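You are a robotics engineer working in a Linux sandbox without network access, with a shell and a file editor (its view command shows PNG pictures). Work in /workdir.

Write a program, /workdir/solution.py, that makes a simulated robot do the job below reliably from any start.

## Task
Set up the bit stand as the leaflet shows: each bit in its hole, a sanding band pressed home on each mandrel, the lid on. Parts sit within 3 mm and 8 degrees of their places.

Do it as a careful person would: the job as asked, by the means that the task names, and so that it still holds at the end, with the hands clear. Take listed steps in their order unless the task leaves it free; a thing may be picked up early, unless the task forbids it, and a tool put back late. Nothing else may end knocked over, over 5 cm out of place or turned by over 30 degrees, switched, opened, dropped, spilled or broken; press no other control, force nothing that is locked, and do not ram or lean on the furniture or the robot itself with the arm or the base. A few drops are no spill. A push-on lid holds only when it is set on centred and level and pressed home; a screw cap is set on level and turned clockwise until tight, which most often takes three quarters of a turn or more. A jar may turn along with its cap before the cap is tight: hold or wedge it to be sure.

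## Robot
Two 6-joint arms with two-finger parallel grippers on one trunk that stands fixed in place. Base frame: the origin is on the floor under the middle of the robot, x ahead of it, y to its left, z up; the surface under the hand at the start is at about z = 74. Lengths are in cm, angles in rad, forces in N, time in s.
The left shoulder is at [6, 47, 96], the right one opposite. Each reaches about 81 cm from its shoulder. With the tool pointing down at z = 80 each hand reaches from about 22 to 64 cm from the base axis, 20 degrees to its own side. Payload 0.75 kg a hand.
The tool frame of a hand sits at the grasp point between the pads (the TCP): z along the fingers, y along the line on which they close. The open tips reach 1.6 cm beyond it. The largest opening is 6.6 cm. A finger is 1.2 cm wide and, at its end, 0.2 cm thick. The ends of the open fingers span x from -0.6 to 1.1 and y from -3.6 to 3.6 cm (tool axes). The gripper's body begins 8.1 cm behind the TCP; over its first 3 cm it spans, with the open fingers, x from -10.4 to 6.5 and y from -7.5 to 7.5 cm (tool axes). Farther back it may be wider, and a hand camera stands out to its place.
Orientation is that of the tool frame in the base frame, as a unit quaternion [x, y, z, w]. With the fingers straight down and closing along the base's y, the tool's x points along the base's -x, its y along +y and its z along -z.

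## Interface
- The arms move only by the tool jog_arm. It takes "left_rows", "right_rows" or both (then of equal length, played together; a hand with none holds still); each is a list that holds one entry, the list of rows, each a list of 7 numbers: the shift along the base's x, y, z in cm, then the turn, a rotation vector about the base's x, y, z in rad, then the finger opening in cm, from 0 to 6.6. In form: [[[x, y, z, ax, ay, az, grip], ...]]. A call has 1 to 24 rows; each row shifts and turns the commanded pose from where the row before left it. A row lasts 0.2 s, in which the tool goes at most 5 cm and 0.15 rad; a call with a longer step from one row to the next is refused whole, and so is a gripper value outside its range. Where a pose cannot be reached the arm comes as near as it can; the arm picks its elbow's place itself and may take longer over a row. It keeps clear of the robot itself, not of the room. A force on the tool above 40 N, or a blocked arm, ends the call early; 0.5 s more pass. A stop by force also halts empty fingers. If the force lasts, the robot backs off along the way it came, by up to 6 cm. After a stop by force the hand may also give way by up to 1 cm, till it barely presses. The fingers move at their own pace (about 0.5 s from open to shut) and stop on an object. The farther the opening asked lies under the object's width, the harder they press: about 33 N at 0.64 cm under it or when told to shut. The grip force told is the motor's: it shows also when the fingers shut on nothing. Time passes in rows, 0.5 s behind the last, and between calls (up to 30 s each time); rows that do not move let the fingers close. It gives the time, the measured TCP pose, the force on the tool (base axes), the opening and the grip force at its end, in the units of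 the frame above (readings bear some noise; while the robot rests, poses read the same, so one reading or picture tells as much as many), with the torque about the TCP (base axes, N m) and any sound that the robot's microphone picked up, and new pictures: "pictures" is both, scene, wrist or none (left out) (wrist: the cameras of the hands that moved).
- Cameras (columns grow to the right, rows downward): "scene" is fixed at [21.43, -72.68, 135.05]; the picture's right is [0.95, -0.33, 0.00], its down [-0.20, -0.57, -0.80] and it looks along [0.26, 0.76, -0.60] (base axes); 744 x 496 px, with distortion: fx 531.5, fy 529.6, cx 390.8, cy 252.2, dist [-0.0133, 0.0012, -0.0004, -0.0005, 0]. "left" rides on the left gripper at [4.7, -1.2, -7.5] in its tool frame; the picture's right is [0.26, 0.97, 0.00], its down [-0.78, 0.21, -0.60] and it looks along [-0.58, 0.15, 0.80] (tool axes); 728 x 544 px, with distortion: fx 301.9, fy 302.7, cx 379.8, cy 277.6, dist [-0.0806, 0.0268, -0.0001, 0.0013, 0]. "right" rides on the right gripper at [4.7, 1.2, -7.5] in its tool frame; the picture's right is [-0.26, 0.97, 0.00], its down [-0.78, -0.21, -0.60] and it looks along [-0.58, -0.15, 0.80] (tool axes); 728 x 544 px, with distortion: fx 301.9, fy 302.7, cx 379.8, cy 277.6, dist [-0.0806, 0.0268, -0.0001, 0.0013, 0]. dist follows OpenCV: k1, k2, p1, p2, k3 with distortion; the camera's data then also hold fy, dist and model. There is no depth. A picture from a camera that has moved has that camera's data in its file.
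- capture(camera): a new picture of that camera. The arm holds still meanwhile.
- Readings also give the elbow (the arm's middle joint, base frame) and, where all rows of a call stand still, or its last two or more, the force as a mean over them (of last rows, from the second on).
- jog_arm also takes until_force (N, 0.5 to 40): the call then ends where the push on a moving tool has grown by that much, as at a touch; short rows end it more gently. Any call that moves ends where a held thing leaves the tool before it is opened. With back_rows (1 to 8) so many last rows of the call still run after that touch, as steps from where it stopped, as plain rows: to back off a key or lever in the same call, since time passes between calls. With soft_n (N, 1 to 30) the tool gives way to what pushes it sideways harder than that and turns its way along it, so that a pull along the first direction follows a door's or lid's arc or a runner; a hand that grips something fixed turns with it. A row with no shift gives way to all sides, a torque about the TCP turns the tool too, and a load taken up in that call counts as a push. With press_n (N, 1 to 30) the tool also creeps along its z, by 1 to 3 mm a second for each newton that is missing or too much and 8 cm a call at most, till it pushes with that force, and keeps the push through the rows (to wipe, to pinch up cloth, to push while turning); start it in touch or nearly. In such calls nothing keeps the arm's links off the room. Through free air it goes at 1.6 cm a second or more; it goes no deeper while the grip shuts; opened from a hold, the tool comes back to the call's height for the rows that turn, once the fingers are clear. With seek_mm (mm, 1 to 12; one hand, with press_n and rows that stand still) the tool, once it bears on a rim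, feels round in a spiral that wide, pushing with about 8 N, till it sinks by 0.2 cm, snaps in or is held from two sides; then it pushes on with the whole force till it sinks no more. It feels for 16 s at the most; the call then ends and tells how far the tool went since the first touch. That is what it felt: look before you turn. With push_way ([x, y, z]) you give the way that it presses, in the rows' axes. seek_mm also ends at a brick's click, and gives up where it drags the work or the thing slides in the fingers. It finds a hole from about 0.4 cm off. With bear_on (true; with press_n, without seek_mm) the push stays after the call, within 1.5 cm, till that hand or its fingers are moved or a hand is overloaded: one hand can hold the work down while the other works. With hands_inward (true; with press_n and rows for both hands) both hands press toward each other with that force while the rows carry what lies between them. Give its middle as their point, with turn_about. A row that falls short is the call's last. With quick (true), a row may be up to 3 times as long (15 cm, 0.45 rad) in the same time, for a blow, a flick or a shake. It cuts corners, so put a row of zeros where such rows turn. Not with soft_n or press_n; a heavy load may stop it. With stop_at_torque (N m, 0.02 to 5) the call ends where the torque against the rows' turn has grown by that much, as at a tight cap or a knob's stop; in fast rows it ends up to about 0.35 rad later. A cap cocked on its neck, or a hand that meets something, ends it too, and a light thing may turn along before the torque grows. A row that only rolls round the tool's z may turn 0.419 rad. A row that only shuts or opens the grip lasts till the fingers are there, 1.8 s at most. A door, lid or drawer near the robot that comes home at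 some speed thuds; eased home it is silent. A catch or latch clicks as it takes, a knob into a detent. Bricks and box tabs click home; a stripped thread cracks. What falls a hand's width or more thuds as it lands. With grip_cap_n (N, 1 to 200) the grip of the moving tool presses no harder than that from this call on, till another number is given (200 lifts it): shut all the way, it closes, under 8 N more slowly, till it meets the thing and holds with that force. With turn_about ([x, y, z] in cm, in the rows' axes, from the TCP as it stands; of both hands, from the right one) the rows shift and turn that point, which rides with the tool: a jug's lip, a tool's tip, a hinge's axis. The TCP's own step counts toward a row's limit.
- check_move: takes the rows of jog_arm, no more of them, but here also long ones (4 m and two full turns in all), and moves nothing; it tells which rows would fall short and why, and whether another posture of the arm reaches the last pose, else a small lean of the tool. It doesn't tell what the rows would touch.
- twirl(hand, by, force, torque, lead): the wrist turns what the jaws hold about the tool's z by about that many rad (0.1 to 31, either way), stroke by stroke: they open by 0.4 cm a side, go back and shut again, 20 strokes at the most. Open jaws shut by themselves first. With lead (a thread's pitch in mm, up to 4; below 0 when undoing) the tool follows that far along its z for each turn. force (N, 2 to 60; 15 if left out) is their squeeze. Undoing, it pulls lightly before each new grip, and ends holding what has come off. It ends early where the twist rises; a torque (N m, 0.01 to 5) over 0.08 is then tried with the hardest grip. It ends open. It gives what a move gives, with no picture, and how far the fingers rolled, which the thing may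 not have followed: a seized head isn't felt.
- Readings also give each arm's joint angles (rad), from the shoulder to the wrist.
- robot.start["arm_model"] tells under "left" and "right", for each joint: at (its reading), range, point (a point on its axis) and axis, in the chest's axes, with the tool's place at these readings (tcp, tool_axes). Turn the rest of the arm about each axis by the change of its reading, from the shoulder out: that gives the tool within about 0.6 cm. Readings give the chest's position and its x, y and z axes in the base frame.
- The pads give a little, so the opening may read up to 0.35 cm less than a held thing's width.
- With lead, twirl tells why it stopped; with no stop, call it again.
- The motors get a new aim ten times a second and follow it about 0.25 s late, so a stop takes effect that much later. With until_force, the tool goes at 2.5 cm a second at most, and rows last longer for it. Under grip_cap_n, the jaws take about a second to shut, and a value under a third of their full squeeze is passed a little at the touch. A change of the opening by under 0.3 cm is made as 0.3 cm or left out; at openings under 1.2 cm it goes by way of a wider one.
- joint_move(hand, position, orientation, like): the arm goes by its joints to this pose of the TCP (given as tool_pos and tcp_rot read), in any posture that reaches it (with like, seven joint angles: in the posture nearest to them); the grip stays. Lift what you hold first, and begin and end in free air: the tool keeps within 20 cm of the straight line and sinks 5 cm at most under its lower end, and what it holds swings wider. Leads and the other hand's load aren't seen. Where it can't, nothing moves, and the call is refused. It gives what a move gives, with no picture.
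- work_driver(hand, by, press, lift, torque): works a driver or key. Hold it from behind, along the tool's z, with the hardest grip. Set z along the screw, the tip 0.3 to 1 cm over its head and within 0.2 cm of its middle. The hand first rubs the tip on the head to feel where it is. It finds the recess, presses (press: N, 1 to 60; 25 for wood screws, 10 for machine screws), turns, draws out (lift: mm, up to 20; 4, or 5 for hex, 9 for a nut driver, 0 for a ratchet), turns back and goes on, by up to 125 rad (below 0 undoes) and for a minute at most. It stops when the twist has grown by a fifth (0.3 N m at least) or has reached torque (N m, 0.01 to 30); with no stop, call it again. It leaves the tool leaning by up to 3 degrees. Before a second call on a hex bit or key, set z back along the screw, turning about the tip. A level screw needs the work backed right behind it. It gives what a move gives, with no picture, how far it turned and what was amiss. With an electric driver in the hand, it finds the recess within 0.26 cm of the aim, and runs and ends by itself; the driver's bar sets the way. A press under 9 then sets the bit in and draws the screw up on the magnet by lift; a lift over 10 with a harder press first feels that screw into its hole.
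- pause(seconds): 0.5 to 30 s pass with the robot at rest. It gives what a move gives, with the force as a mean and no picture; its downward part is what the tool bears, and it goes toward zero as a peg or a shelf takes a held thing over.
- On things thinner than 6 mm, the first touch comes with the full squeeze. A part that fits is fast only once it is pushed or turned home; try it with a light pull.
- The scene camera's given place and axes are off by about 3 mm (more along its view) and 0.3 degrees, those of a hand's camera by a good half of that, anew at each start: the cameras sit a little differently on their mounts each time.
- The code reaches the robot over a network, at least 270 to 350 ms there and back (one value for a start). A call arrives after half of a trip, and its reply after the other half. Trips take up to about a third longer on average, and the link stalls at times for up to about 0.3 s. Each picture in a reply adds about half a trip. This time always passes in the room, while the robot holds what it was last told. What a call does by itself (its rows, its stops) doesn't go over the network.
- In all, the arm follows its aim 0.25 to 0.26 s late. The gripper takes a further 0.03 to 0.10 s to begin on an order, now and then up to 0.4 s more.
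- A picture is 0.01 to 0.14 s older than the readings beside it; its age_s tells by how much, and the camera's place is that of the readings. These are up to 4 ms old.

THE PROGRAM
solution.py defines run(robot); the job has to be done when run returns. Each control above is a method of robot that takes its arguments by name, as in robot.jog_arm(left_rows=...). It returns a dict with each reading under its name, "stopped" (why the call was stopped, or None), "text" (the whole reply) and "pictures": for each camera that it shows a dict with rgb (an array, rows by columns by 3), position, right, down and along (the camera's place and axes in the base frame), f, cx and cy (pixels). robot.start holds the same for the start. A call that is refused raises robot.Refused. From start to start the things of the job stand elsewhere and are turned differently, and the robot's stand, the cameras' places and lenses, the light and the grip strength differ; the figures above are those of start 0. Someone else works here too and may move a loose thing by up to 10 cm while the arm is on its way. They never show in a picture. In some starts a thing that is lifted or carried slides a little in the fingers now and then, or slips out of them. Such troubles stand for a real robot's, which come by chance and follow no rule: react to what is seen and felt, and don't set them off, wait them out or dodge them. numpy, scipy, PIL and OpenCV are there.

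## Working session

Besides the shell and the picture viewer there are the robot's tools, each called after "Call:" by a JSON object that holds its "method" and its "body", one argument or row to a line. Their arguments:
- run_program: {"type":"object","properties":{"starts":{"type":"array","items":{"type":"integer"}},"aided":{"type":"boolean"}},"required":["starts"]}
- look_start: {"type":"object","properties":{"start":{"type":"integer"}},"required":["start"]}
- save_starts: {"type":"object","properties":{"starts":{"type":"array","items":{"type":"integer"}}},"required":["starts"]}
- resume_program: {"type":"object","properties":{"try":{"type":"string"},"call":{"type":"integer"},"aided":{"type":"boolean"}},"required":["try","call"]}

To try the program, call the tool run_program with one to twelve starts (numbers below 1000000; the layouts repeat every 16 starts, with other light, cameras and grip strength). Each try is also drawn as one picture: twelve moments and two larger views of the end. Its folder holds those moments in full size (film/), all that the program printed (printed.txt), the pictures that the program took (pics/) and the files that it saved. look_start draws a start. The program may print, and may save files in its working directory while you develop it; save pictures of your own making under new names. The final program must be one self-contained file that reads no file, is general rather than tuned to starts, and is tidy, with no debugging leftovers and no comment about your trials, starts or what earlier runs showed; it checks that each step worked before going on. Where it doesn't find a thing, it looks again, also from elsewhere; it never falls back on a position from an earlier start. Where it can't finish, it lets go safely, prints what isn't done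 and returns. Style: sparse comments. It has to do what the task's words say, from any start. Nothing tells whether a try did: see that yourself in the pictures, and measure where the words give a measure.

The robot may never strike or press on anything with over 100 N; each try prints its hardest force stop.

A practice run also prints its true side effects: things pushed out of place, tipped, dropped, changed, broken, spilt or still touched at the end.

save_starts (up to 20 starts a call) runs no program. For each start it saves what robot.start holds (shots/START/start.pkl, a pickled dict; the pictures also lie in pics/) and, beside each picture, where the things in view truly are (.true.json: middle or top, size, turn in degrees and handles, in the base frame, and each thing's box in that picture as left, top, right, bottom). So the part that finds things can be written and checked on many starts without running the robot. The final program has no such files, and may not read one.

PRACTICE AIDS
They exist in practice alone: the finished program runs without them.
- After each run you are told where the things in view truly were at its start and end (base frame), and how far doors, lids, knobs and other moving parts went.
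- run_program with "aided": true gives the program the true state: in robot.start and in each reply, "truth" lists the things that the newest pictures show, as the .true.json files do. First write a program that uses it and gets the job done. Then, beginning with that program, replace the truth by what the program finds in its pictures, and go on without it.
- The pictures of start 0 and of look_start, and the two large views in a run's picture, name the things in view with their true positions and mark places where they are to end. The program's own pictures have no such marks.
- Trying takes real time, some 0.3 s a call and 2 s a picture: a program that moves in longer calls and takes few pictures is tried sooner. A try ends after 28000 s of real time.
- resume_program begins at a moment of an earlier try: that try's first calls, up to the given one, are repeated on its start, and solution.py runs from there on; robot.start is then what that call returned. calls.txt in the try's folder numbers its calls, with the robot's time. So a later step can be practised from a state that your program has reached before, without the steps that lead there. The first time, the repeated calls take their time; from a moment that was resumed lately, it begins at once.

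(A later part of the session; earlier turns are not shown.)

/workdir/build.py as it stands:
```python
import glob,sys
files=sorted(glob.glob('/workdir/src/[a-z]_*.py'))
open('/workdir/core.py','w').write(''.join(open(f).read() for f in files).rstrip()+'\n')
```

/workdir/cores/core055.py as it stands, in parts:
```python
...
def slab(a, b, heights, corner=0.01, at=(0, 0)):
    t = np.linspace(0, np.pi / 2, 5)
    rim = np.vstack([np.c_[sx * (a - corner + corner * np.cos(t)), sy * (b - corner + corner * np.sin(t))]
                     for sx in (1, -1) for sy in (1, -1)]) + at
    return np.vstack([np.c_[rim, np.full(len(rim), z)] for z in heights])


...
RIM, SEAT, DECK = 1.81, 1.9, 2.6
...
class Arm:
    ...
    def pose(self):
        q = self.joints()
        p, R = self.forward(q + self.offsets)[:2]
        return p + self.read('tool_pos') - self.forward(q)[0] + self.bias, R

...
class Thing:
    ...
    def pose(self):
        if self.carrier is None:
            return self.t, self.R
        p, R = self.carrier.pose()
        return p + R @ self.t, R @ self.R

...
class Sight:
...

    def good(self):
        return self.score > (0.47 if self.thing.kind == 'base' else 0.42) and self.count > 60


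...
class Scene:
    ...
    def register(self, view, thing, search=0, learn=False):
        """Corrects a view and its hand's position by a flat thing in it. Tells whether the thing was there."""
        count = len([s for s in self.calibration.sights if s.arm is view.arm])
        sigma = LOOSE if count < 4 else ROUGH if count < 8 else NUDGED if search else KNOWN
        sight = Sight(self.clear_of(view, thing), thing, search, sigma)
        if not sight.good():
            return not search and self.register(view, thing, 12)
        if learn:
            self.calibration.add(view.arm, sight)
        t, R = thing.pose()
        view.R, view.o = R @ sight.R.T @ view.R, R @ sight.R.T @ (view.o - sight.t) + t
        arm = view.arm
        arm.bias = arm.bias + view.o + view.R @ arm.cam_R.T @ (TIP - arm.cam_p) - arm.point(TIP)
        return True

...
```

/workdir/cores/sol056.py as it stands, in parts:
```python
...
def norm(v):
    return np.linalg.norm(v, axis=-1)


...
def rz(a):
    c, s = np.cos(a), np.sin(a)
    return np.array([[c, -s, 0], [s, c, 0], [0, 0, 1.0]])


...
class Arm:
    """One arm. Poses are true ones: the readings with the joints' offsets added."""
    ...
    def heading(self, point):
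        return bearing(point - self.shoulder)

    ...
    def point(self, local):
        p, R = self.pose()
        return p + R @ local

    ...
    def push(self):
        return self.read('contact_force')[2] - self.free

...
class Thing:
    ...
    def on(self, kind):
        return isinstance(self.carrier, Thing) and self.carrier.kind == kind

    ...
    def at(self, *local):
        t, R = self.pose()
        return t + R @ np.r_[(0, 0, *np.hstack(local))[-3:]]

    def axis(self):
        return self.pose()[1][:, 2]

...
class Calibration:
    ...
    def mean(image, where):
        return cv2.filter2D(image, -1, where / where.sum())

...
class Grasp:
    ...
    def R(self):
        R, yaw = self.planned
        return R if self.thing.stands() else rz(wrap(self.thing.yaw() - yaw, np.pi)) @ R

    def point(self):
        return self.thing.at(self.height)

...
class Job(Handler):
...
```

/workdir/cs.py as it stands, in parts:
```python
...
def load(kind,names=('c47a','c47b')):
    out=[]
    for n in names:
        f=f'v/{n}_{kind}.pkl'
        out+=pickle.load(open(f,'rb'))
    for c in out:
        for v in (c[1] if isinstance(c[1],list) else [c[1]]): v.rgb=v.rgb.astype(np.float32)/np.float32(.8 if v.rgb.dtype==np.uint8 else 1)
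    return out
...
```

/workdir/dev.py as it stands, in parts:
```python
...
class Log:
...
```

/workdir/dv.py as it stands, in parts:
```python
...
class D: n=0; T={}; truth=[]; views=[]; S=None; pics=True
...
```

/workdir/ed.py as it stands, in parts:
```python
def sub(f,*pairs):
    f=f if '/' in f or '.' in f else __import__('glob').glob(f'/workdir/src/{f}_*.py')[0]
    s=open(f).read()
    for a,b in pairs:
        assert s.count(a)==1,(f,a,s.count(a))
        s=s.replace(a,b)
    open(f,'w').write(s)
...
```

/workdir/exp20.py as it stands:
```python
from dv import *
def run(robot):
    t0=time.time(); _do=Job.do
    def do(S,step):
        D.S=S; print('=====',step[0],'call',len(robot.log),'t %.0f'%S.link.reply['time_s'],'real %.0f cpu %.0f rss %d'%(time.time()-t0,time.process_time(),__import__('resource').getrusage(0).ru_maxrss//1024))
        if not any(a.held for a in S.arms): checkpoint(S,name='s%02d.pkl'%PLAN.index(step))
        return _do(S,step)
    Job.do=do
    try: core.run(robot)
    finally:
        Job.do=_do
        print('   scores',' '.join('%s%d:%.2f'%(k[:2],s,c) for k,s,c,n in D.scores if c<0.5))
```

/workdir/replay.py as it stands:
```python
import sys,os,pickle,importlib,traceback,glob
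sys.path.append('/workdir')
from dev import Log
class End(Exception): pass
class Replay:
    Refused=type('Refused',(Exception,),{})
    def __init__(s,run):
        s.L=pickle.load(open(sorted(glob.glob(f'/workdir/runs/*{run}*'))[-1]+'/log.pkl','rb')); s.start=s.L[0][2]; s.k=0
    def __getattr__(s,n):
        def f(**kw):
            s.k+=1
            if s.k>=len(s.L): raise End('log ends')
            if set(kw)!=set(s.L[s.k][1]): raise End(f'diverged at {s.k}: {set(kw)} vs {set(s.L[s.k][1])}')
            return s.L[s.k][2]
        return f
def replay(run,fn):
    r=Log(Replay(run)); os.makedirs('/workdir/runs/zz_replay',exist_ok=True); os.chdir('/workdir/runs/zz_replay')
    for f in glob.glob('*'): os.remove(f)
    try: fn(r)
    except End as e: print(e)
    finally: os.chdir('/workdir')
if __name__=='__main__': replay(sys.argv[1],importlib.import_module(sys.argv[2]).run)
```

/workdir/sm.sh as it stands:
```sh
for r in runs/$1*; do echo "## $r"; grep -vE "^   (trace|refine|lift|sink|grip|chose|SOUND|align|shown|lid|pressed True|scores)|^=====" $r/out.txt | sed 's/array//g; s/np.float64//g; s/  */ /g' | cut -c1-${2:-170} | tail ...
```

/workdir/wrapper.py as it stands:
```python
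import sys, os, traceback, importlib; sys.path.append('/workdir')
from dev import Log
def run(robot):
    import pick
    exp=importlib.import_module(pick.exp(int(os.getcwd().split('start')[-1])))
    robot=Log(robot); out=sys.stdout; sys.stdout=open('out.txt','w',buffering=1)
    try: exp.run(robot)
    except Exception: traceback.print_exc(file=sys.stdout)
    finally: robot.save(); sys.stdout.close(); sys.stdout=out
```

```bash
cd /workdir && grep -B7 -A2 "STOP" runs/055_start*/out.txt | cut -c1-210 | sed 's/runs\/055_start//; s/\/out.txt//' | head -70; echo; grep -B24 "does not go onto" runs/055_start54/out.txt | cut -c1-210
```

```text
50-   sink True [ 0.21  0.39 -0.1 ] push 1.2 calls 11
50-   trace brown band 1.00 -0.07 axis [0.53 0.85 0.  ] mid [32.93 -3.92 74.41] None [([32.5, -4.6, 74.4], 90, -33.0)] #56
50-   sink False [ 1.61 -1.87 10.93] push 5.8 calls 8
50-   trace brown band 1.00 0.12 axis [0.52 0.85 0.  ] mid [33.02 -3.78 74.41] None [([32.5, -4.6, 74.4], 90, -33.0)] #57
50-   lift 1.9 [-0.64  0.11 18.75]
50-   sink False [ 0.26  0.56 10.02] push 4.4 calls 11
50-   trace brown band 1.00 0.16 axis [0.52 0.85 0.  ] mid [33.05 -3.73 74.41] None [([32.5, -4.6, 74.4], 90, -33.0)] #58
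50:   STOP stopped in row 1 (left hand): the force on the tool passed its limit at 40 N (the readings are from after the stop); the commanded pose is now the measured one
50-   grip 0 {'grip_cap_n': 24} 1.0 0.0
50-   grip 1.9 {} 1.92 0.1
--
50-   sink True [-0.89 -0.24  0.2 ] push 0.7 calls 13
50-   trace blue band 1.00 -0.17 axis [0.01 1.   0.  ] mid [40.94  0.96 74.41] None [([40.7, 0.4, 74.4], 90, 178.0)] #237
50-   sink False [ 2.38 -0.74 11.4 ] push 5.5 calls 8
50-   trace blue band 1.00 0.15 axis [0.02 1.   0.  ] mid [40.94  1.26 74.41] None [([40.7, 0.4, 74.4], 90, 178.0)] #238
50-   lift 1.9 [-0.65  0.05 19.61]
50-   sink False [ 0.22 -0.27 10.06] push 5.9 calls 11
50-   trace blue band 0.99 0.20 axis [0.02 1.   0.  ] mid [40.94  1.29 74.41] None [([40.7, 0.4, 74.4], 90, 178.0)] #239
50:   STOP stopped in row 1 (left hand): the force on the tool passed its limit at 40 N (the readings are from after the stop); the commanded pose is now the measured one
50-   grip 0 {'grip_cap_n': 24} 1.29 0.0
50-   grip 1.9 {} 1.89 0.0
--
51-   sink True [-0.47 -2.1  -0.14] push -0.3 calls 13
51-   trace brown band 1.00 -0.21 axis [0.08 1.   0.  ] mid [ 32.67 -13.04  74.41] None [([32.6, -12.8, 74.4], 90, 175.0)] #57
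51-   sink False [-0.99  0.62 11.4 ] push 5.2 calls 4
51-   trace brown band 1.00 0.12 axis [0.08 1.   0.  ] mid [ 32.67 -12.76  74.41] None [([32.6, -12.8, 74.4], 90, 175.0)] #58
51-   lift 1.9 [ 1.3  -0.18 18.65]
51-   sink False [ 1.77 -0.25  9.95] push 6.1 calls 11
51-   trace brown band 0.99 0.08 axis [0.08 1.   0.  ] mid [ 32.68 -12.75  74.41] None [([32.6, -12.8, 74.4], 90, 175.0)] #59
51:   STOP stopped in row 1 (left hand): the force on the tool passed its limit at 40 N (the readings are from after the stop); the commanded pose is now the measured one
51-   grip 0 {'grip_cap_n': 24} 0.78 6.5
51-   grip 1.9 {} 1.87 0.0
--
53-   centre [-1.71  0.11 -1.59] [-1.71  0.11 -1.59] 0
53-   grip 0 {'grip_cap_n': 24} 0.69 23.1
53-   lift 1.1 [ 1.57 -0.72  9.94]
53-   refine mandrel 0.69 axis [ 0.03 -0.02  1.  ] t [5.09 1.7  1.  ]  #149
53-   refine mandrel 0.34 axis [ 0. -0.  1.] t [5.1  1.7  1.47]  #150
53-   refine mandrel 0.39 axis [-0.01  0.    1.  ] t [5.11 1.7  1.87]  #151
53-  RISEN False h 0.99 true [0.0] w 0.69
53:   STOP stopped in row 20 (left hand): the held thing left the tool; the commanded pose is now the measured one
53-Trying again: the left arm was stopped on its way: stopped in row 20 (left hand): the held thing left the tool; the commanded pose is now the measured one.
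53-   lift 4.0 [-0.16 -0.71 38.37]
--
56-   lift 2.1 [ 0.77 -0.94 22.45]
56-   sink True [-1.45  0.71 -0.32] push 0.3 calls 8
56-   centre [ 1.05 -1.24 -0.28] [ 1.67 -0.25 -0.18] 2
56-   grip 0 {'grip_cap_n': 12} 1.72 10.0
56-   grip 0 {'grip_cap_n': 12} 1.72 9.8
56-   grip 0 {'grip_cap_n': 200} 1.68 33.1
56-   lift 2.2 [ 0.98 -0.44 22.73]
56:   STOP stopped in row 10 (left hand): the held thing left the tool; the commanded pose is now the measured one
56-Trying again: the left arm was stopped on its way: stopped in row 10 (left hand): the held thing left the tool; the commanded pose is now the measured one.
56-===== lid call 2915 t 4097 real 1892 cpu 100 rss 228
--
56-   lift 2.1 [ 3.95 -1.89 19.61]
56-   sink True [ 0.32 -0.56 -0.6 ] push 0.2 calls 9
56-   centre [-0.44  0.02  0.76] [-0.44  0.02  0.76] 0
56-   grip 0 {'grip_cap_n': 12} 1.85 10.0
56-   grip 0 {'grip_cap_n': 12} 1.85 9.8
56-   grip 0 {'grip_cap_n': 200} 1.78 32.4
56-   lift 2.2 [ 0.7 -0.9 21.8]
56:   STOP stopped in row 3 (left hand): the held thing left the tool; the commanded pose is now the measured one
56-Trying again: the left arm was stopped on its way: stopped in row 3 (left hand): the held thing left the tool; the commanded pose is now the measured one.
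56-===== lid call 3027 t 4290 real 1964 cpu 106 rss 234

   sink False [-0.89 -0.65  4.9 ] push 4.7 calls 27
   lift 2.7 [ 1.31  0.02 27.3 ]
   lift 0.7 [1.57 2.4  6.14]
   sink True [ 0.36 -0.25  0.03] push 1.7 calls 21
   refine yellow band 0.99 axis [-0.04 -0.03  1.  ] t [-0.02 -0.01  2.06] ('R', array([ 0.59,  0.  , -0.8 ]), 'w', 0.73, 'true', [([46.1, 3.7, 80.9], 177)]) #94
   refine mandrel 0.81 axis [-0.02 -0.03  1.  ] t [-1.68  1.72  1.  ]  #95
   lift 1.5 [ 0.05 -0.1  14.89]
   lift 0.7 [2.49 1.54 4.89]
   sink True [ 0.63 -1.08 -0.12] push 1.3 calls 19
   refine yellow band 0.96 axis [-0.04 -0.03  1.  ] t [-0.02 -0.01  2.05] ('R', array([ 0.6,  0. , -0.8]), 'w', 0.73, 'true', [([46.1, 3.6, 80.9], 177)]) #96
   refine mandrel 0.87 axis [-0.02 -0.03  1.  ] t [-1.68  1.72  1.  ]  #97
   sink False [-0.43 -0.79  5.04] push 4.2 calls 26
   lift 2.7 [ 0.51  0.07 26.2 ]
   lift 0.7 [ 4.9   3.06 13.93]
   sink True [-0.76 -1.73 -1.13] push 0.3 calls 20
   refine yellow band 0.97 axis [-0.03 -0.04  1.  ] t [-0.02 -0.01  2.05] ('R', array([ 0.59,  0.  , -0.8 ]), 'w', 0.73, 'true', [([45.9, 3.6, 80.8], 176)]) #98
   refine mandrel 0.83 axis [-0.03 -0.03  1.  ] t [-1.68  1.72  1.  ]  #99
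   lift 1.5 [ 2.68  3.67 13.86]
   lift 0.7 [ 2.98  4.41 10.13]
   sink True [ 0.64  0.04 -0.38] push 0.4 calls 17
   refine yellow band 0.97 axis [-0.02 -0.03  1.  ] t [-0.02 -0.01  2.06] ('R', array([ 0.59,  0.01, -0.81]), 'w', 0.73, 'true', [([46.1, 3.7, 80.8], 177)]) #100
   refine mandrel 0.74 axis [-0.03 -0.03  1.  ] t [-1.68  1.72  1.  ]  #101
   sink False [-0.78 -0.67  4.87] push 5.5 calls 27
   lift 2.7 [ 0.29  0.97 28.19]
Trying again: the yellow band does not go onto its mandrel.
```

```bash
cd /workdir && cat > u29.py <<'EOF'
import pickle,glob,sys,numpy as np
from scipy.spatial.transform import Rotation
np.set_printoptions(precision=1,suppress=True,linewidth=200)
for d in sorted(glob.glob('runs/05[45]_start*')):
    try: L=pickle.load(open(d+'/log.pkl','rb'))
    except Exception: continue
    for k,(n,kw,r) in enumerate(L):
        if kw and kw.get('grip_cap_n')==24:
            side='left' if 'left_rows' in kw else 'right'; b=L[k-1][2]
            p=np.array(b[side+'_tool_pos']); R=Rotation.from_quat(b[side+'_tcp_rot']).as_matrix()
            if p[2]>76.6: continue
            f0,f1=np.array(b[side+'_contact_force']),np.array(r[side+'_contact_force'])
            if r['stopped'] or np.linalg.norm(f1)>24: print(d[5:],k,side,p,'tilt %.2f'%np.arccos(-R[2,2]),'y.z %.3f'%R[2,1],'open',b[side+'_grip_width'],f0,f1,np.array(r[side+'_tool_pos'])-p,'STOP' if r['stopped'] else '')
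            else: print('ok %.0f %.0f'%(np.linalg.norm(f0),np.linalg.norm(f1)),end='; ') if 0 else None
            globals().setdefault('A',[]).append((np.arccos(-R[2,2]),f0[2],f1[2],np.linalg.norm(f0),np.linalg.norm(f1),bool(r['stopped']),b[side+'_grip_width']))
A=np.array(A); print(len(A),A[:,5].sum()); print(np.percentile(A[A[:,5]==0],[5,25,50,75,95,100],axis=0).round(2))
EOF
python u29.py
```

```text
Traceback (most recent call last):
  File "/workdir/u29.py", line 7, in <module>
    for k,(n,kw,r) in enumerate(L):
          ^^^^^^^^
ValueError: too many values to unpack (expected 3)
```

```bash
cd /workdir && sed -i 's/for k,(n,kw,r) in enumerate(L):/for k,(n,kw,r,*_) in enumerate(L):/' u29.py && python u29.py
```

```text
055_start50 553 left [32.8 -3.7 75. ] tilt 0.69 y.z 0.070 open 1.96 [-2.9  5.7  8.7] [ 1.2 -1.1  0. ] [-0.1 -0.   0. ] STOP
055_start50 2091 left [40.5  1.5 75.2] tilt 0.71 y.z 0.100 open 1.96 [-2.2  4.7  8.7] [ 1.5 -2.2  0.2] [-0.  -0.1 -0. ] STOP
055_start51 516 left [ 33.1 -12.   76.2] tilt 0.73 y.z -0.029 open 1.9 [-5.7  9.3  7.3] [-1.2  3.6  1.5] [-0.2 -0.  -0. ] STOP
134 3.0
[[ 0.2  6.   4.4  7.   5.4  0.   1.8]
 [ 0.7  7.4  5.9  9.3  7.5  0.   1.8]
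 [ 0.7  8.5  7.4 11.5  9.6  0.   1.9]
 [ 0.8 10.1  8.9 13.7 10.8  0.   1.9]
 [ 0.9 11.7 10.9 16.7 13.1  0.   2.3]
 [ 0.9 13.9 12.8 18.9 15.7  0.   2.5]]
```

```bash
cd /workdir && grep -n -A22 "does not go onto" runs/055_start54/out.txt | cut -c1-200; grep -B44 "does not go onto" runs/055_start54/out.txt | head -20 | cut -c1-200; python - <<'EOF'
import cv2,glob,numpy as np
ims=[cv2.imread(glob.glob(f'/workdir/runs/055_start54/d{n:03d}_*')[0]) for n in (96,97,100,101)]
print([i.shape for i in ims])
ims=[cv2.resize(i,(800,400)) for i in ims]
cv2.imwrite('/workdir/v/a.png',np.vstack([np.hstack(ims[:2]),np.hstack(ims[2:])]))
EOF
```

```text
249:Trying again: the yellow band does not go onto its mandrel.
250-   lift 4.0 [-0.13 -1.14 40.28]
251-===== yellow call 1144 t 1610 real 722 cpu 29 rss 193
252-   refine mandrel 0.88 axis [-0.03 -0.04  1.  ] t [-1.67  1.72  1.  ]  #102
253-   shown mandrel True left #102
254-   refine yellow band 0.74 axis [-0.01  0.03  1.  ] t [-0.08 -0.01  2.1 ] ('R', array([ 0.61, -0.01, -0.8 ]), 'w', 0.73, 'true', [([46.2, 3.6, 82.2], 179)]) #103
255-   refine mandrel 0.30 axis [0.01 0.   1.  ] t [-1.7  1.7  1. ]  #104
256-   sink True [ 0.78  0.2  -1.13] push 0.9 calls 10
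257-   refine yellow band 0.99 axis [-0.01  0.01  1.  ] t [-0.03 -0.01  2.06] ('R', array([ 0.59,  0.01, -0.81]), 'w', 0.73, 'true', [([46.2, 3.9, 80.8], 179)]) #105
258-   refine mandrel 0.41 axis [0.   0.01 1.  ] t [-1.7   1.69  1.  ]  #106
259-   sink True [-1.08 -1.56 -1.06] push 1.1 calls 10
260-   sink True [-0.09 -0.86  0.24] push 1.1 calls 2
261-   grip 1.83 {} 1.82 0.0
262-   lift 2.5 [-0.05  0.8  22.6 ]
263-   refine yellow band 0.88 axis [-0.01 -0.01  1.  ] t [-0.12 -0.05  2.7 ]  #107
264-   shown yellow band True left #107
265-   align yellow band 0.99 [ 0.97  1.98 -0.  ] #108
266-   sink True [-0.34 -0.52  0.02] push 0.2 calls 5
267-   align yellow band 0.96 [0.39 1.48 0.4 ] #109
268-   sink False [1.47 2.36 5.68] push 3.4 calls 12
269-   pressed False right tilt 1.16 under free 3.1 [6, 5, 8, 8, 10, 13, 17, 19, 20, 21, 20, 16, 8, 5, 6] lat [1.2, 2.1]
270-   lift 3.0 [ 0.76  1.01 27.77]
271-   chose yellow band right staged tilt 0.84 open 2.0 at [46.06  4.03 79.  ] call 1231
   lift 0.7 [-0.41 -0.81  7.09]
   sink True [-0.46 -0.12 -0.34] push 1.6 calls 12
   trace yellow band 1.00 -0.17 axis [0.89 0.45 0.  ] mid [44.42 -8.21 74.41] None [([44.5, -8.3, 74.4], 90, 117.0)] #85
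   sink False [ 0.11  0.04 10.76] push 5.0 calls 5
   trace yellow band 1.00 0.08 axis [0.89 0.45 0.  ] mid [44.21 -8.27 74.41] None [([44.5, -8.3, 74.4], 90, 117.0)] #86
   lift 1.9 [ 1.03  0.62 19.59]
   sink False [-0.5  -0.73 10.33] push 6.4 calls 8
   trace yellow band 1.00 0.32 axis [0.89 0.45 0.  ] mid [43.98 -8.38 74.41] None [([44.5, -8.3, 74.4], 90, 117.0)] #87
   grip 0 {'grip_cap_n': 24} 0.73 25.8
   lift 2.2 [ 0.59  0.86 23.35]
   refine yellow band 0.97 axis [0.02 0.01 1.  ] t [-0.04 -0.02  2.08] ('R', array([ 0.6 ,  0.01, -0.8 ]), 'w', 0.73, 'true', [([46.1, 3.7, 81.6], 179)]) #88
   refine mandrel 0.74 axis [ 0.01 -0.01  1.  ] t [-1.7   1.71  1.  ]  #89
   sink True [-0.76 -1.78 -2.17] push -0.4 calls 4
   refine yellow band 0.96 axis [0.03 0.01 1.  ] t [-0.03 -0.02  2.07] ('R', array([ 0.6 ,  0.02, -0.8 ]), 'w', 0.73, 'true', [([46.1, 3.7, 80.7], 179)]) #90
   refine mandrel 0.78 axis [ 0.   -0.01  1.  ] t [-1.7   1.71  1.  ]  #91
   sink False [-0.66 -0.62  5.22] push 3.6 calls 31
   lift 2.7 [ 0.84  0.5  26.67]
   sink True [-1.43 -0.42 -1.62] push 0.2 calls 15
   refine yellow band 0.96 axis [-0.01 -0.02  1.  ] t [-0.02 -0.01  2.07] ('R', array([ 0.59,  0.01, -0.81]), 'w', 0.73, 'true', [([46.0, 3.8, 80.7], 178)]) #92
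   refine mandrel 0.75 axis [-0.01 -0.03  1.  ] t [-1.69  1.72  1.  ]  #93
[(400, 800, 3), (400, 800, 3), (400, 800, 3), (400, 800, 3)]
```

View /workdir/v/a.png

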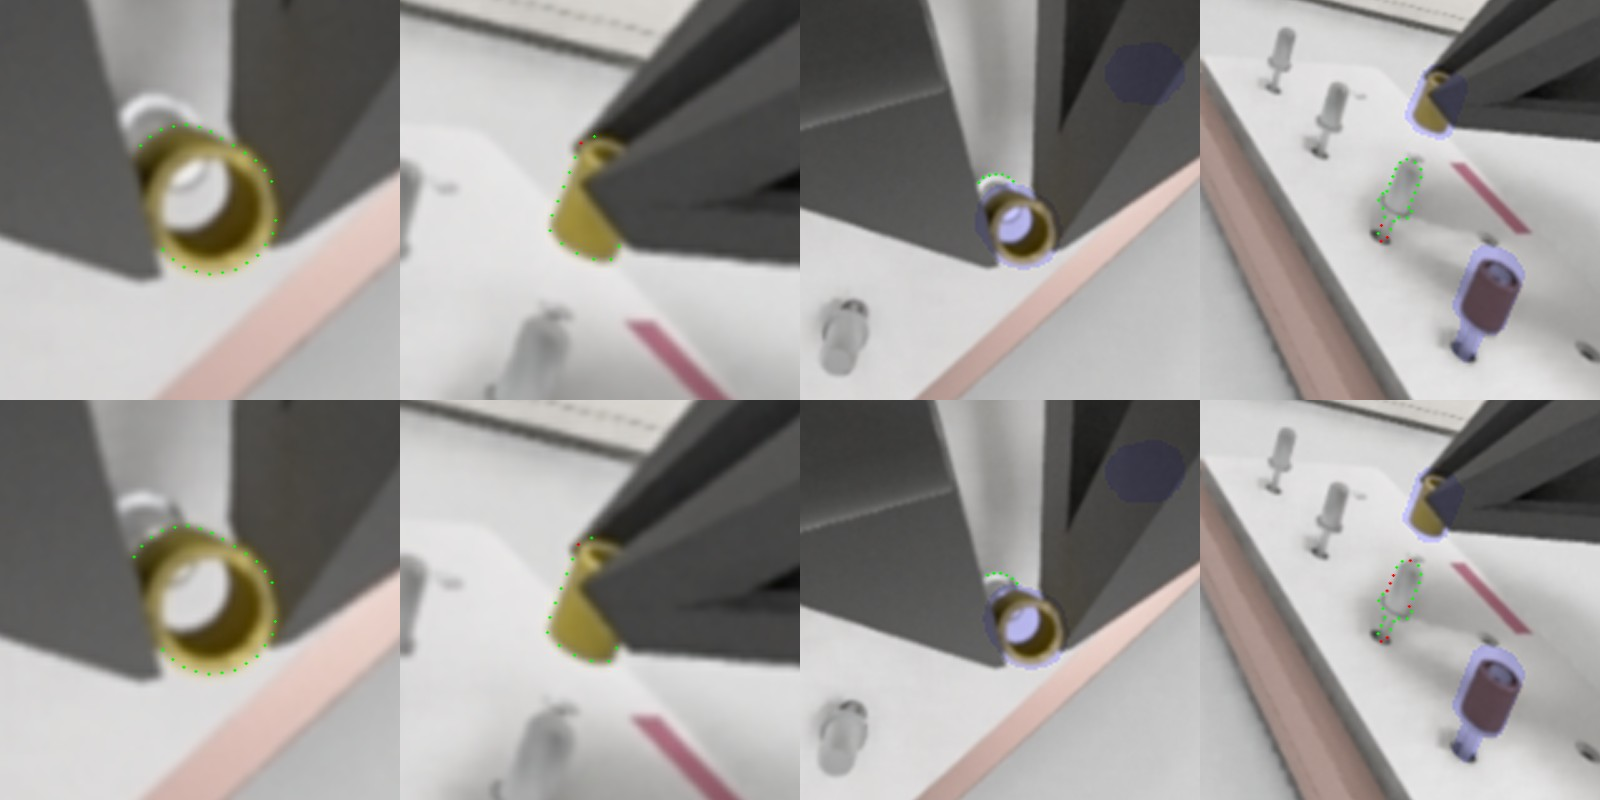

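```bash
cd /workdir && cat > u30.py <<'EOF'
import sys,pickle,copy,io,contextlib,os
from replay import *
import dv
from dv import *
D.pics=False
run=sys.argv[1]; rec=[]
_s=Arm.sink; cur=[None]
def sink(arm,local,goal,force=5.0,step=0.15,patience=0,steer=None):
    if patience==14:
        tr=[]; cur[0]=(arm,local,goal,tr); m=[t for t in D.S.things if t.kind=='mandrel' and t.on('base') and norm((t.at(4)-goal)[:2])<0.5][0]
        F=rz(arm.heading(goal)); lean=(m.at(4)-m.at(0))@F*10
        tr.append(np.r_[(arm.point(local)-goal)@F*10,arm.push()])
    r=_s(arm,local,goal,force,step,patience,steer)
    if patience==14: rec.append((run,len(arm.link.robot.log),arm.side,r,lean[:2],np.array(tr),arm.held.axis()@F)); cur[0]=None
    return r
Arm.sink=sink
_sw=Arm.swivel
def sw(arm,*a,**k):
    r=_sw(arm,*a,**k)
    if cur[0]: _,local,goal,tr=cur[0]; tr.append(np.r_[(arm.point(local)-goal)@rz(arm.heading(goal))*10,arm.push()])
    return r
Arm.swivel=sw
_do=Job.do
def do(S,step):
    D.S=S
    if step[0]=='flame': raise End('bands done')
    return _do(S,step)
Job.do=do
with contextlib.redirect_stdout(io.StringIO()):
    r=Log(Replay(run)); os.makedirs('/workdir/runs/zz_'+run,exist_ok=True); os.chdir('/workdir/runs/zz_'+run)
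    try: core.run(r)
    except End as e: pass
os.system('rm -r /workdir/runs/zz_'+run)
pickle.dump(rec,open(f'/workdir/v/sleeve_{run}.pkl','wb')); print(run,len(rec))
EOF
export OMP_NUM_THREADS=1 OPENBLAS_NUM_THREADS=1; time (for s in 48 49 50 51 52 53 54 55 56 57 58 59; do echo 055_start$s; done | xargs -P 2 -n 1 python u30.py)
python - <<'EOF'
import pickle,glob,numpy as np
np.set_printoptions(precision=1,suppress=True,linewidth=200)
R=[r for f in sorted(glob.glob('/workdir/v/sleeve_*.pkl')) for r in pickle.load(open(f,'rb'))]
print(len(R),sum(r[3] for r in R))
for run,c,side,ok,lean,tr,ax in R:
    k=np.argmax(tr[:,2]<6.3)
    if not ok or len(tr)>22: print(run[-2:],c,side[0],ok,'lean',lean,'at touch',tr[k,:2],'end',tr[-1],'n',len(tr),'maxpush %.1f'%tr[:,3].max(),'ax',(ax[:2]*100))
A=np.array([np.r_[r[4],r[5][np.argmax(r[5][:,2]<6.3),:2],r[5][-1,:2],len(r[5])] for r in R if r[3]]); print(A.mean(0).round(2),A.std(0).round(2))
EOF
```

```text
055_start48 7
055_start49 5
055_start51 10
055_start50 9
055_start52 6
055_start54 9
055_start53 10
055_start55 4
055_start57 10
055_start56 12
055_start58 5
055_start59 6
93 70
48 679 r False lean [-1.   1.4] at touch [ 0.  -1.8] end [-0.9  0.2  4.1  6.2] n 33 maxpush 6.2 ax [-0.7 -0.4]
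48 1055 r False lean [-0.2 -0.1] at touch [-0.8  1.2] end [-0.6 -0.4  4.9  4. ] n 34 maxpush 5.2 ax [-2.2 -1.1]
49 917 r False lean [-0.1 -0.2] at touch [-1.1  0. ] end [-1.3 -0.1  5.3  6.4] n 31 maxpush 6.4 ax [0.5 1.8]
49 1288 r True lean [-0.   1.4] at touch [0.1 0. ] end [-0.1  0.7  0.1  3.3] n 26 maxpush 3.7 ax [-4.2  0.3]
50 2208 l False lean [0.2 0.3] at touch [ 2.3 -0.4] end [ 1.1 -0.   5.9  3.9] n 29 maxpush 5.4 ax [-1.9  1.5]
51 783 l False lean [0.7 0.1] at touch [ 0.2 -0.2] end [-0.3  0.1  5.   5. ] n 29 maxpush 6.0 ax [-3.2  0.7]
51 1114 r False lean [-0.3  0.3] at touch [0.6 0.2] end [-0.6 -0.5  5.4  5. ] n 31 maxpush 5.0 ax [0.1 0.5]
51 1384 r False lean [-1.7 -0.6] at touch [-0.5 -1.2] end [-0.5 -1.5  5.3  4.6] n 32 maxpush 4.7 ax [-2. -1.]
51 1435 r False lean [-1.8 -0.2] at touch [-1.4  0.4] end [-1.3  0.2  4.9  6.1] n 29 maxpush 6.1 ax [-1.5  0.6]
51 1489 r False lean [0. 0.] at touch [0.6 0.7] end [-0.9 -0.2  4.8  6. ] n 31 maxpush 6.0 ax [-3.5 -0.6]
53 538 r True lean [-0.   1.4] at touch [-0.2 -1.1] end [-1.9 -0.2 -0.9  0.3] n 26 maxpush 4.8 ax [-1.7  1.1]
53 1720 l False lean [0. 0.] at touch [0.1 0.4] end [ 0.7 -0.1  5.2  4.1] n 33 maxpush 6.0 ax [1.1 0.3]
53 1773 l False lean [-1. -0.] at touch [-0.7 -0.8] end [-0.5  0.1  5.2  5.4] n 25 maxpush 5.9 ax [-1.4 -1.4]
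53 1823 l False lean [0. 0.] at touch [-0.6  0.5] end [-0.3  0.4  5.7  4.1] n 23 maxpush 6.1 ax [-2.9 -1.4]
54 660 r True lean [-0.2 -1.5] at touch [-1.9  1.2] end [-3.1  0.5 -0.6 -0.8] n 27 maxpush 4.6 ax [-2.  -4.6]
54 864 r False lean [-0.3 -0.3] at touch [-0.9  0.3] end [-0.9  0.1  5.2  3.6] n 32 maxpush 4.6 ax [-0.  -1.4]
54 919 r False lean [-1.3 -0.4] at touch [ 1.1 -0.1] end [-1.1  0.3  4.9  4.7] n 28 maxpush 6.0 ax [-4.  -0.1]
54 1020 r False lean [-1.6 -0. ] at touch [-0.6  0.8] end [-0.9 -0.1  5.   4.2] n 27 maxpush 6.1 ax [-6.2  1.7]
54 1117 r False lean [-1.6  0.2] at touch [-1.6  0.9] end [-1.   0.2  4.9  5.5] n 28 maxpush 5.9 ax [-5.9 -0.2]
56 649 l False lean [-0.2  0.2] at touch [-1.4 -0.6] end [0.9 0.1 4.9 5.2] n 27 maxpush 5.2 ax [-4.4 -0.6]
56 1353 l False lean [-1.  -0.4] at touch [-0.1  1.8] end [-0.4 -0.7  5.1  4.9] n 31 maxpush 6.0 ax [-0.8 -1.7]
56 1684 l False lean [0.2 0. ] at touch [-0.2  0.6] end [ 0.2 -0.   5.6  5.2] n 30 maxpush 5.3 ax [ 0.6 -0.8]
56 1732 l False lean [-1.6 -0.2] at touch [ 2.  -0.4] end [-0.6 -0.2  5.3  4.1] n 29 maxpush 6.3 ax [ 0.4 -1.3]
57 1216 r False lean [-1.2 -0.9] at touch [ 0.5 -0. ] end [-0.8  0.4  5.   5.6] n 31 maxpush 5.6 ax [-0.1  0. ]
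57 1269 r True lean [1.  0.2] at touch [-0.3 -0.6] end [-1.3 -0.8 -1.   2. ] n 25 maxpush 3.9 ax [ 1.5 -1.7]
57 1996 r False lean [-1.1 -0.8] at touch [1.2 0.2] end [-1.1 -0.8  4.8  7.6] n 35 maxpush 7.6 ax [0.8 0. ]
59 766 l False lean [-1.8  0. ] at touch [-1.4 -2. ] end [-0.2  0.3  5.   5.4] n 33 maxpush 5.4 ax [-1.6  0.2]
[-0.2  0.1 -0.4 -0.1 -0.9  0.1 16.6] [0.7 0.6 0.8 0.7 0.8 0.6 3.3]
real	5m1.812s
user	9m43.146s
sys	0m8.887s
```

```bash
cd /workdir && grep -l "lid" exp*.py | tr '\n' ' '; echo; for f in $(grep -l "lid" exp*.py); do echo "--- $f"; grep -n "lid" $f | cut -c1-220 | head -12; done; grep -h -A3 "^   pressed" runs/055_start5[0-3]/out.txt | grep -B1 -A2 "grip 2\.[5-9]\|grip 3" | grep pressed | cut -c1-200; grep -l "lid" runs/0[2-4]*/out.txt runs/0[2-4]*/printed.txt 2>/dev/null | tr '\n' ' '
```

```text
exp17.py exp18.py exp19.py 
--- exp17.py
11:    note('lid'); checkpoint(S,name='bits.pkl')
--- exp18.py
5:    arm=S.attempt(S.fetch,'lid',S.base.at(SEAT)); lid=arm.held
6:    print('picked',tr('lid'),len(robot.log)); checkpoint(S)
8:    S.look(*S.arms); print(tr('lid'),tr('base'))
--- exp19.py
3:    S,n=resume(robot,RUN); arm=S.right; lid=arm.held
6:        r=_p(arm,local,36); S.look(S.left); print(tr('lid'),tr('base'))
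8:            arm.lift(0.7); S.look(S.left); print(tr('lid'),tr('base'),arm.push())
   pressed False right tilt 0.83 under free -0.2 [8, 8, 10, 12, 12, 12, 6, 3] lat [-4.1, -5.7]
   pressed False right tilt 0.74 under free -2.3 [7, 10, 13, 12, 7, 6] lat [-6.1, -8.8]
   pressed False right tilt 0.83 under free -1.7 [6, 7, 10, 13, 12, 7, 5] lat [-5.2, -4.0]
   pressed False right tilt 0.52 under free -0.8 [5, 9, 13, 14, 4, 6] lat [-2.9, -4.3]
runs/042_start0/out.txt runs/042_start1/out.txt runs/042_start3/out.txt runs/043_start0/out.txt runs/043_start10/out.txt runs/043_start2/out.txt runs/044_start0/out.txt runs/044_start10/out.txt runs/044_start2/out.txt runs/045_start0/out.txt runs/045_start10/out.txt runs/045_start2/out.txt runs/045_start5/out.txt runs/046_start5/out.txt runs/047_start2/out.txt runs/047_start4/out.txt runs/047_start5/out.txt runs/047_start6/out.txt runs/047_start7/out.txt runs/047_start8/out.txt runs/048_start2/out.txt runs/048_start4/out.txt runs/048_start5/out.txt runs/048_start6/out.txt runs/048_start7/out.txt runs/048_start8/out.txt 
```

```bash
cd /workdir && cat exp19.py; for r in runs/04[3-5]_start*; do if grep -q "pressed" $r/out.txt; then echo "== $r"; grep -v "refine\|sink\|   lid\|shown" $r/out.txt | tail -9 | cut -c1-260; fi; done | head -80; python - <<'EOF'
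import json
for x in json.load(open('/workdir/shots/0/pics/000_scene.true.json')):
    if 'lid' in str(x.get('name')) or 'base' in str(x.get('name')): print(x)
EOF
```

```text
from dv import *
def run(robot):
    S,n=resume(robot,RUN); arm=S.right; lid=arm.held
    _p=Arm.press
    def p(arm,local,force):
        r=_p(arm,local,36); S.look(S.left); print(tr('lid'),tr('base'))
        for k in range(3):
            arm.lift(0.7); S.look(S.left); print(tr('lid'),tr('base'),arm.push())
        raise Trouble('x')
    Arm.press=p
    S.cover(arm)
RUN='045_start5'
== runs/045_start0
   grip 0 {'grip_cap_n': 12} 1.7 9.7
   grip 0 {'grip_cap_n': 200} 1.65 29.5
   lift 2.5 [-2.8  -0.28 19.9 ]
picked [([49.9, -31.1, 77.7], 0, -84.0)] 113
   pressed False right tilt 0.80 under free 0.8 [7, 11, 12, 12, 14, 16, 18, 19, 18, 20, 22, 4] lat [3.7, 3.1]
   grip 2.75 {} 2.75 0.1
   lift 3.0 [-2.23 -1.07 14.95]
[([51.6, 4.9, 78.8], 0, -60.0)] [([51.6, 4.8, 75.3], 0, 120.0)]
ba24:0.60 ba24:0.55 ba24:0.62 ba24:0.56 ba40:0.67 ba40:0.57 ba40:0.60 ba40:0.66 ba40:0.59 ba40:0.57 ba16:0.63 ba16:0.67 ba16:0.60 ba16:0.63 ba16:0.68 ba16:0.65 ba16:0.68 ba16:0.61 tr24:0.55 tr24:0.59 tr24:0.91 tr24:0.59 tr24:0.83 tr24:0.80 tr24:0.81 bo24:0.82 
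== runs/045_start10
picked [([47.1, -33.0, 77.6], 5, 179.0)] 103
   lift 1.1 [ 0.89 -0.21  6.9 ]
   lift 0.4 [0.1  1.95 6.62]
   lift -0.6 [0.69 2.75 5.28]
   pressed False right tilt 0.64 under free 1.6 [6, 8, 12, 14, 15, 15, 16, 20, 21, 20, 23, 2] lat [9.3, 8.5]
   grip 2.7800000000000002 {} 2.77 0.2
   lift 3.0 [ 0.16 -1.42 17.45]
[([51.7, 4.3, 78.8], 0, -122.0)] [([51.6, 4.3, 75.3], 0, 58.0)]
ba24:0.65 ba24:0.58 ba24:0.59 ba24:0.54 ba40:0.63 ba40:0.66 ba40:0.63 ba40:0.65 ba40:0.61 ba40:0.60 ba16:0.64 ba16:0.67 ba16:0.63 ba16:0.65 ba16:0.60 ba16:0.72 ba16:0.67 ba16:0.62 tr24:0.79 tr24:0.55 tr24:0.85 tr24:0.57 tr24:0.86 tr24:0.86 tr24:0.91 bo24:0.83 
== runs/045_start2
   lift 2.5 [-4.01 -0.23 13.61]
picked [([60.1, -15.4, 77.7], 0, 64.0)] 110
 NOT registered right base #8
   lift 1.0 [-1.16 -0.25  3.15]
   pressed False right tilt 0.82 under free -1.9 [10, 10, 10, 12, 13, 18, 21, 5] lat [-4.2, -6.2]
   grip 2.75 {} 2.77 0.0
   lift 3.0 [-2.48  0.81 21.25]
[([53.5, 8.7, 78.8], 0, 57.0)] [([53.4, 8.6, 75.3], 0, -123.0)]
ba24:0.53 ba24:0.59 ba24:0.52 ba24:0.57 ba40:0.56 ba40:0.61 ba40:0.57 ba40:0.64 ba40:0.55 ba40:0.57 ba16:0.60 ba16:0.58 ba16:0.65 ba16:0.59 ba16:0.65 ba16:0.60 ba16:0.64 ba16:0.57 tr24:0.94 tr24:0.65 tr24:0.83 tr24:0.69 tr24:0.91 tr24:0.78 tr24:0.77 bo24:0.88 
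== runs/045_start5
picked [([52.7, -32.0, 77.7], 0, -97.0)] 102
   lift 1.0 [-0.24  0.19  6.41]
   lift 0.3 [0.94 2.66 7.02]
   lift -0.1 [1.03 2.75 7.94]
   pressed False right tilt 0.51 under free 0.9 [9, 13, 14, 16, 17, 18, 19, 20, 21, 23, 2] lat [4.8, 4.4]
   grip 2.79 {} 2.79 0.0
   lift 3.0 [-0.16  0.9  21.73]
[([48.2, 2.5, 78.8], 0, -34.0)] [([48.2, 2.4, 75.3], 0, -34.0)]
ba24:0.58 ba24:0.66 ba24:0.57 ba24:0.65 ba40:0.57 ba40:0.56 ba40:0.64 ba40:0.53 ba40:0.56 ba40:0.56 ba16:0.57 ba16:0.69 ba16:0.53 ba16:0.59 ba16:0.57 ba16:0.58 ba16:0.63 ba16:0.59 tr24:0.82 tr24:0.57 tr24:0.88 tr24:0.58 tr24:0.75 tr24:0.89 tr24:0.92 bo24:0.84 Traceback (most recent call last):
  File "<stdin>", line 3, in <module>
AttributeError: 'str' object has no attribute 'get'
```

```bash
cd /workdir && cat ed.py && grep -n "good()" src/*.py && python - <<'EOF'
from ed import *
sub('e',("""    def good(self):
        return self.score > (0.47 if self.thing.kind == 'base' else 0.42) and self.count > 60
""","""    def good(self, settled=False):
        \"\"\"Where the thing's place is settled, the sight has to be the plainer the farther it lies from there.\"\"\"
        enough = 0.47 if self.thing.kind == 'base' else 0.42
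        if settled:
            t, R = self.thing.pose()
            enough = 0.36 + 0.2 * norm(slab(5, 1.7, [DECK]) @ (self.R - R).T + self.t - t).max()
        return self.score > enough and self.count > 60
"""))
sub('g',("        if not sight.good():\n","        if not sight.good(thing is self.base and not learn):\n"))
EOF
python build.py && diff core.py cores/core055.py; cat pick.py; sed -n 120,200p dv.py
```

```text
def sub(f,*pairs):
    f=f if '/' in f or '.' in f else __import__('glob').glob(f'/workdir/src/{f}_*.py')[0]
    s=open(f).read()
    for a,b in pairs:
        assert s.count(a)==1,(f,a,s.count(a))
        s=s.replace(a,b)
    open(f,'w').write(s)
def between(f,a,b,new):
    f=f if '/' in f or '.' in f else __import__('glob').glob(f'/workdir/src/{f}_*.py')[0]
    s=open(f).read(); i=s.index(a); j=s.index(b,i) if b else len(s)
    open(f,'w').write(s[:i]+new+s[j:])
src/g_scene.py:145:        if not sight.good():
src/g_scene.py:198:        sights = [s for s in sights if s.good() and abs(s.t[2] - TABLE) < 3.5 and s.R[2, 2] > 0.98]
800,806c800,801
<     def good(self, settled=False):
<         """Where the thing's place is settled, the sight has to be the plainer the farther it lies from there."""
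<         enough = 0.47 if self.thing.kind == 'base' else 0.42
<         if settled:
<             t, R = self.thing.pose()
<             enough = 0.36 + 0.2 * norm(slab(5, 1.7, [DECK]) @ (self.R - R).T + self.t - t).max()
<         return self.score > enough and self.count > 60
---
>     def good(self):
>         return self.score > (0.47 if self.thing.kind == 'base' else 0.42) and self.count > 60
1233c1228
<         if not sight.good(thing is self.base and not learn):
---
>         if not sight.good():
def exp(s): return 'exp20'
def spotted(b,S,view,kind):
    print('   spot',kind,b and ('%.2f'%b.score,b.middle(),'%.0f'%np.degrees(b.yaw()),near(b.middle(),1.5)[:1]),'#%d'%(D.n+1))
    if b: D.n+=1; cv2.imwrite(f'd{D.n:03d}_spot.jpg',dbg.draw(shade(view),[b.model(view.o)],80,2.5,rot=True))
wrapm(Scene,'spot_bit',spotted)
def traced(r,th,view,*a):
    if th.kind in HEADS and len(a)>1: return
    print('   trace',th,'%.2f %.2f'%r,'axis',th.axis(),'mid',th.middle(),th.carrier,[x[1:] for x in near(th.middle(),1.5)][:1],'#%d'%(D.n+1))
    box=int(np.clip(LENGTH.get(th.kind,4)*20,40,80)); save(dbg.draw(shade(view),[th.model(view.o)],box,200/box,rot=True),'trace')
wrapm(Thing,'trace',traced)
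def risen(r,S,m,w,h,band):
    T=[x for x in D.truth if 'mandrel' in x['name'] and 'sanding band for' not in x['name'] and x['size'][2]>3 and norm(np.array(x['centre'][:2])-m.at(2)[:2])<1.3]
    print('  RISEN',r,'h %.2f'%h,'true',[round(x['centre'][2]-77,2) for x in T],'w',S.other(w).width())
wrapm(Handler,'has_risen',risen)
class Cap(BaseException): pass
def cap(r,link,**k):
    if len(link.robot.log)>D.cap: raise SystemError('call cap')
D.cap=4000
wrapm(Link,'jog',cap)
```

```bash
cd /workdir && cp core.py cores/core057.py && cat > exp25.py <<'EOF'
from dv import *
import exp20
def run(robot):
    _p=Arm.press
    def p(arm,local,force):
        if arm.held and arm.held.kind=='lid': force=33; print('   LIDPRESS')
        return _p(arm,local,force)
    Arm.press=p
    exp20.run(robot)
EOF
echo "def exp(s): return 'exp25' if s%2==0 else 'exp20'" > pick.py && cp wrapper.py solution.py && rm -rf runs/05[0-3]_start* v/bases_* v/boards_* && du -sh runs
```

```text
20G	runs
```

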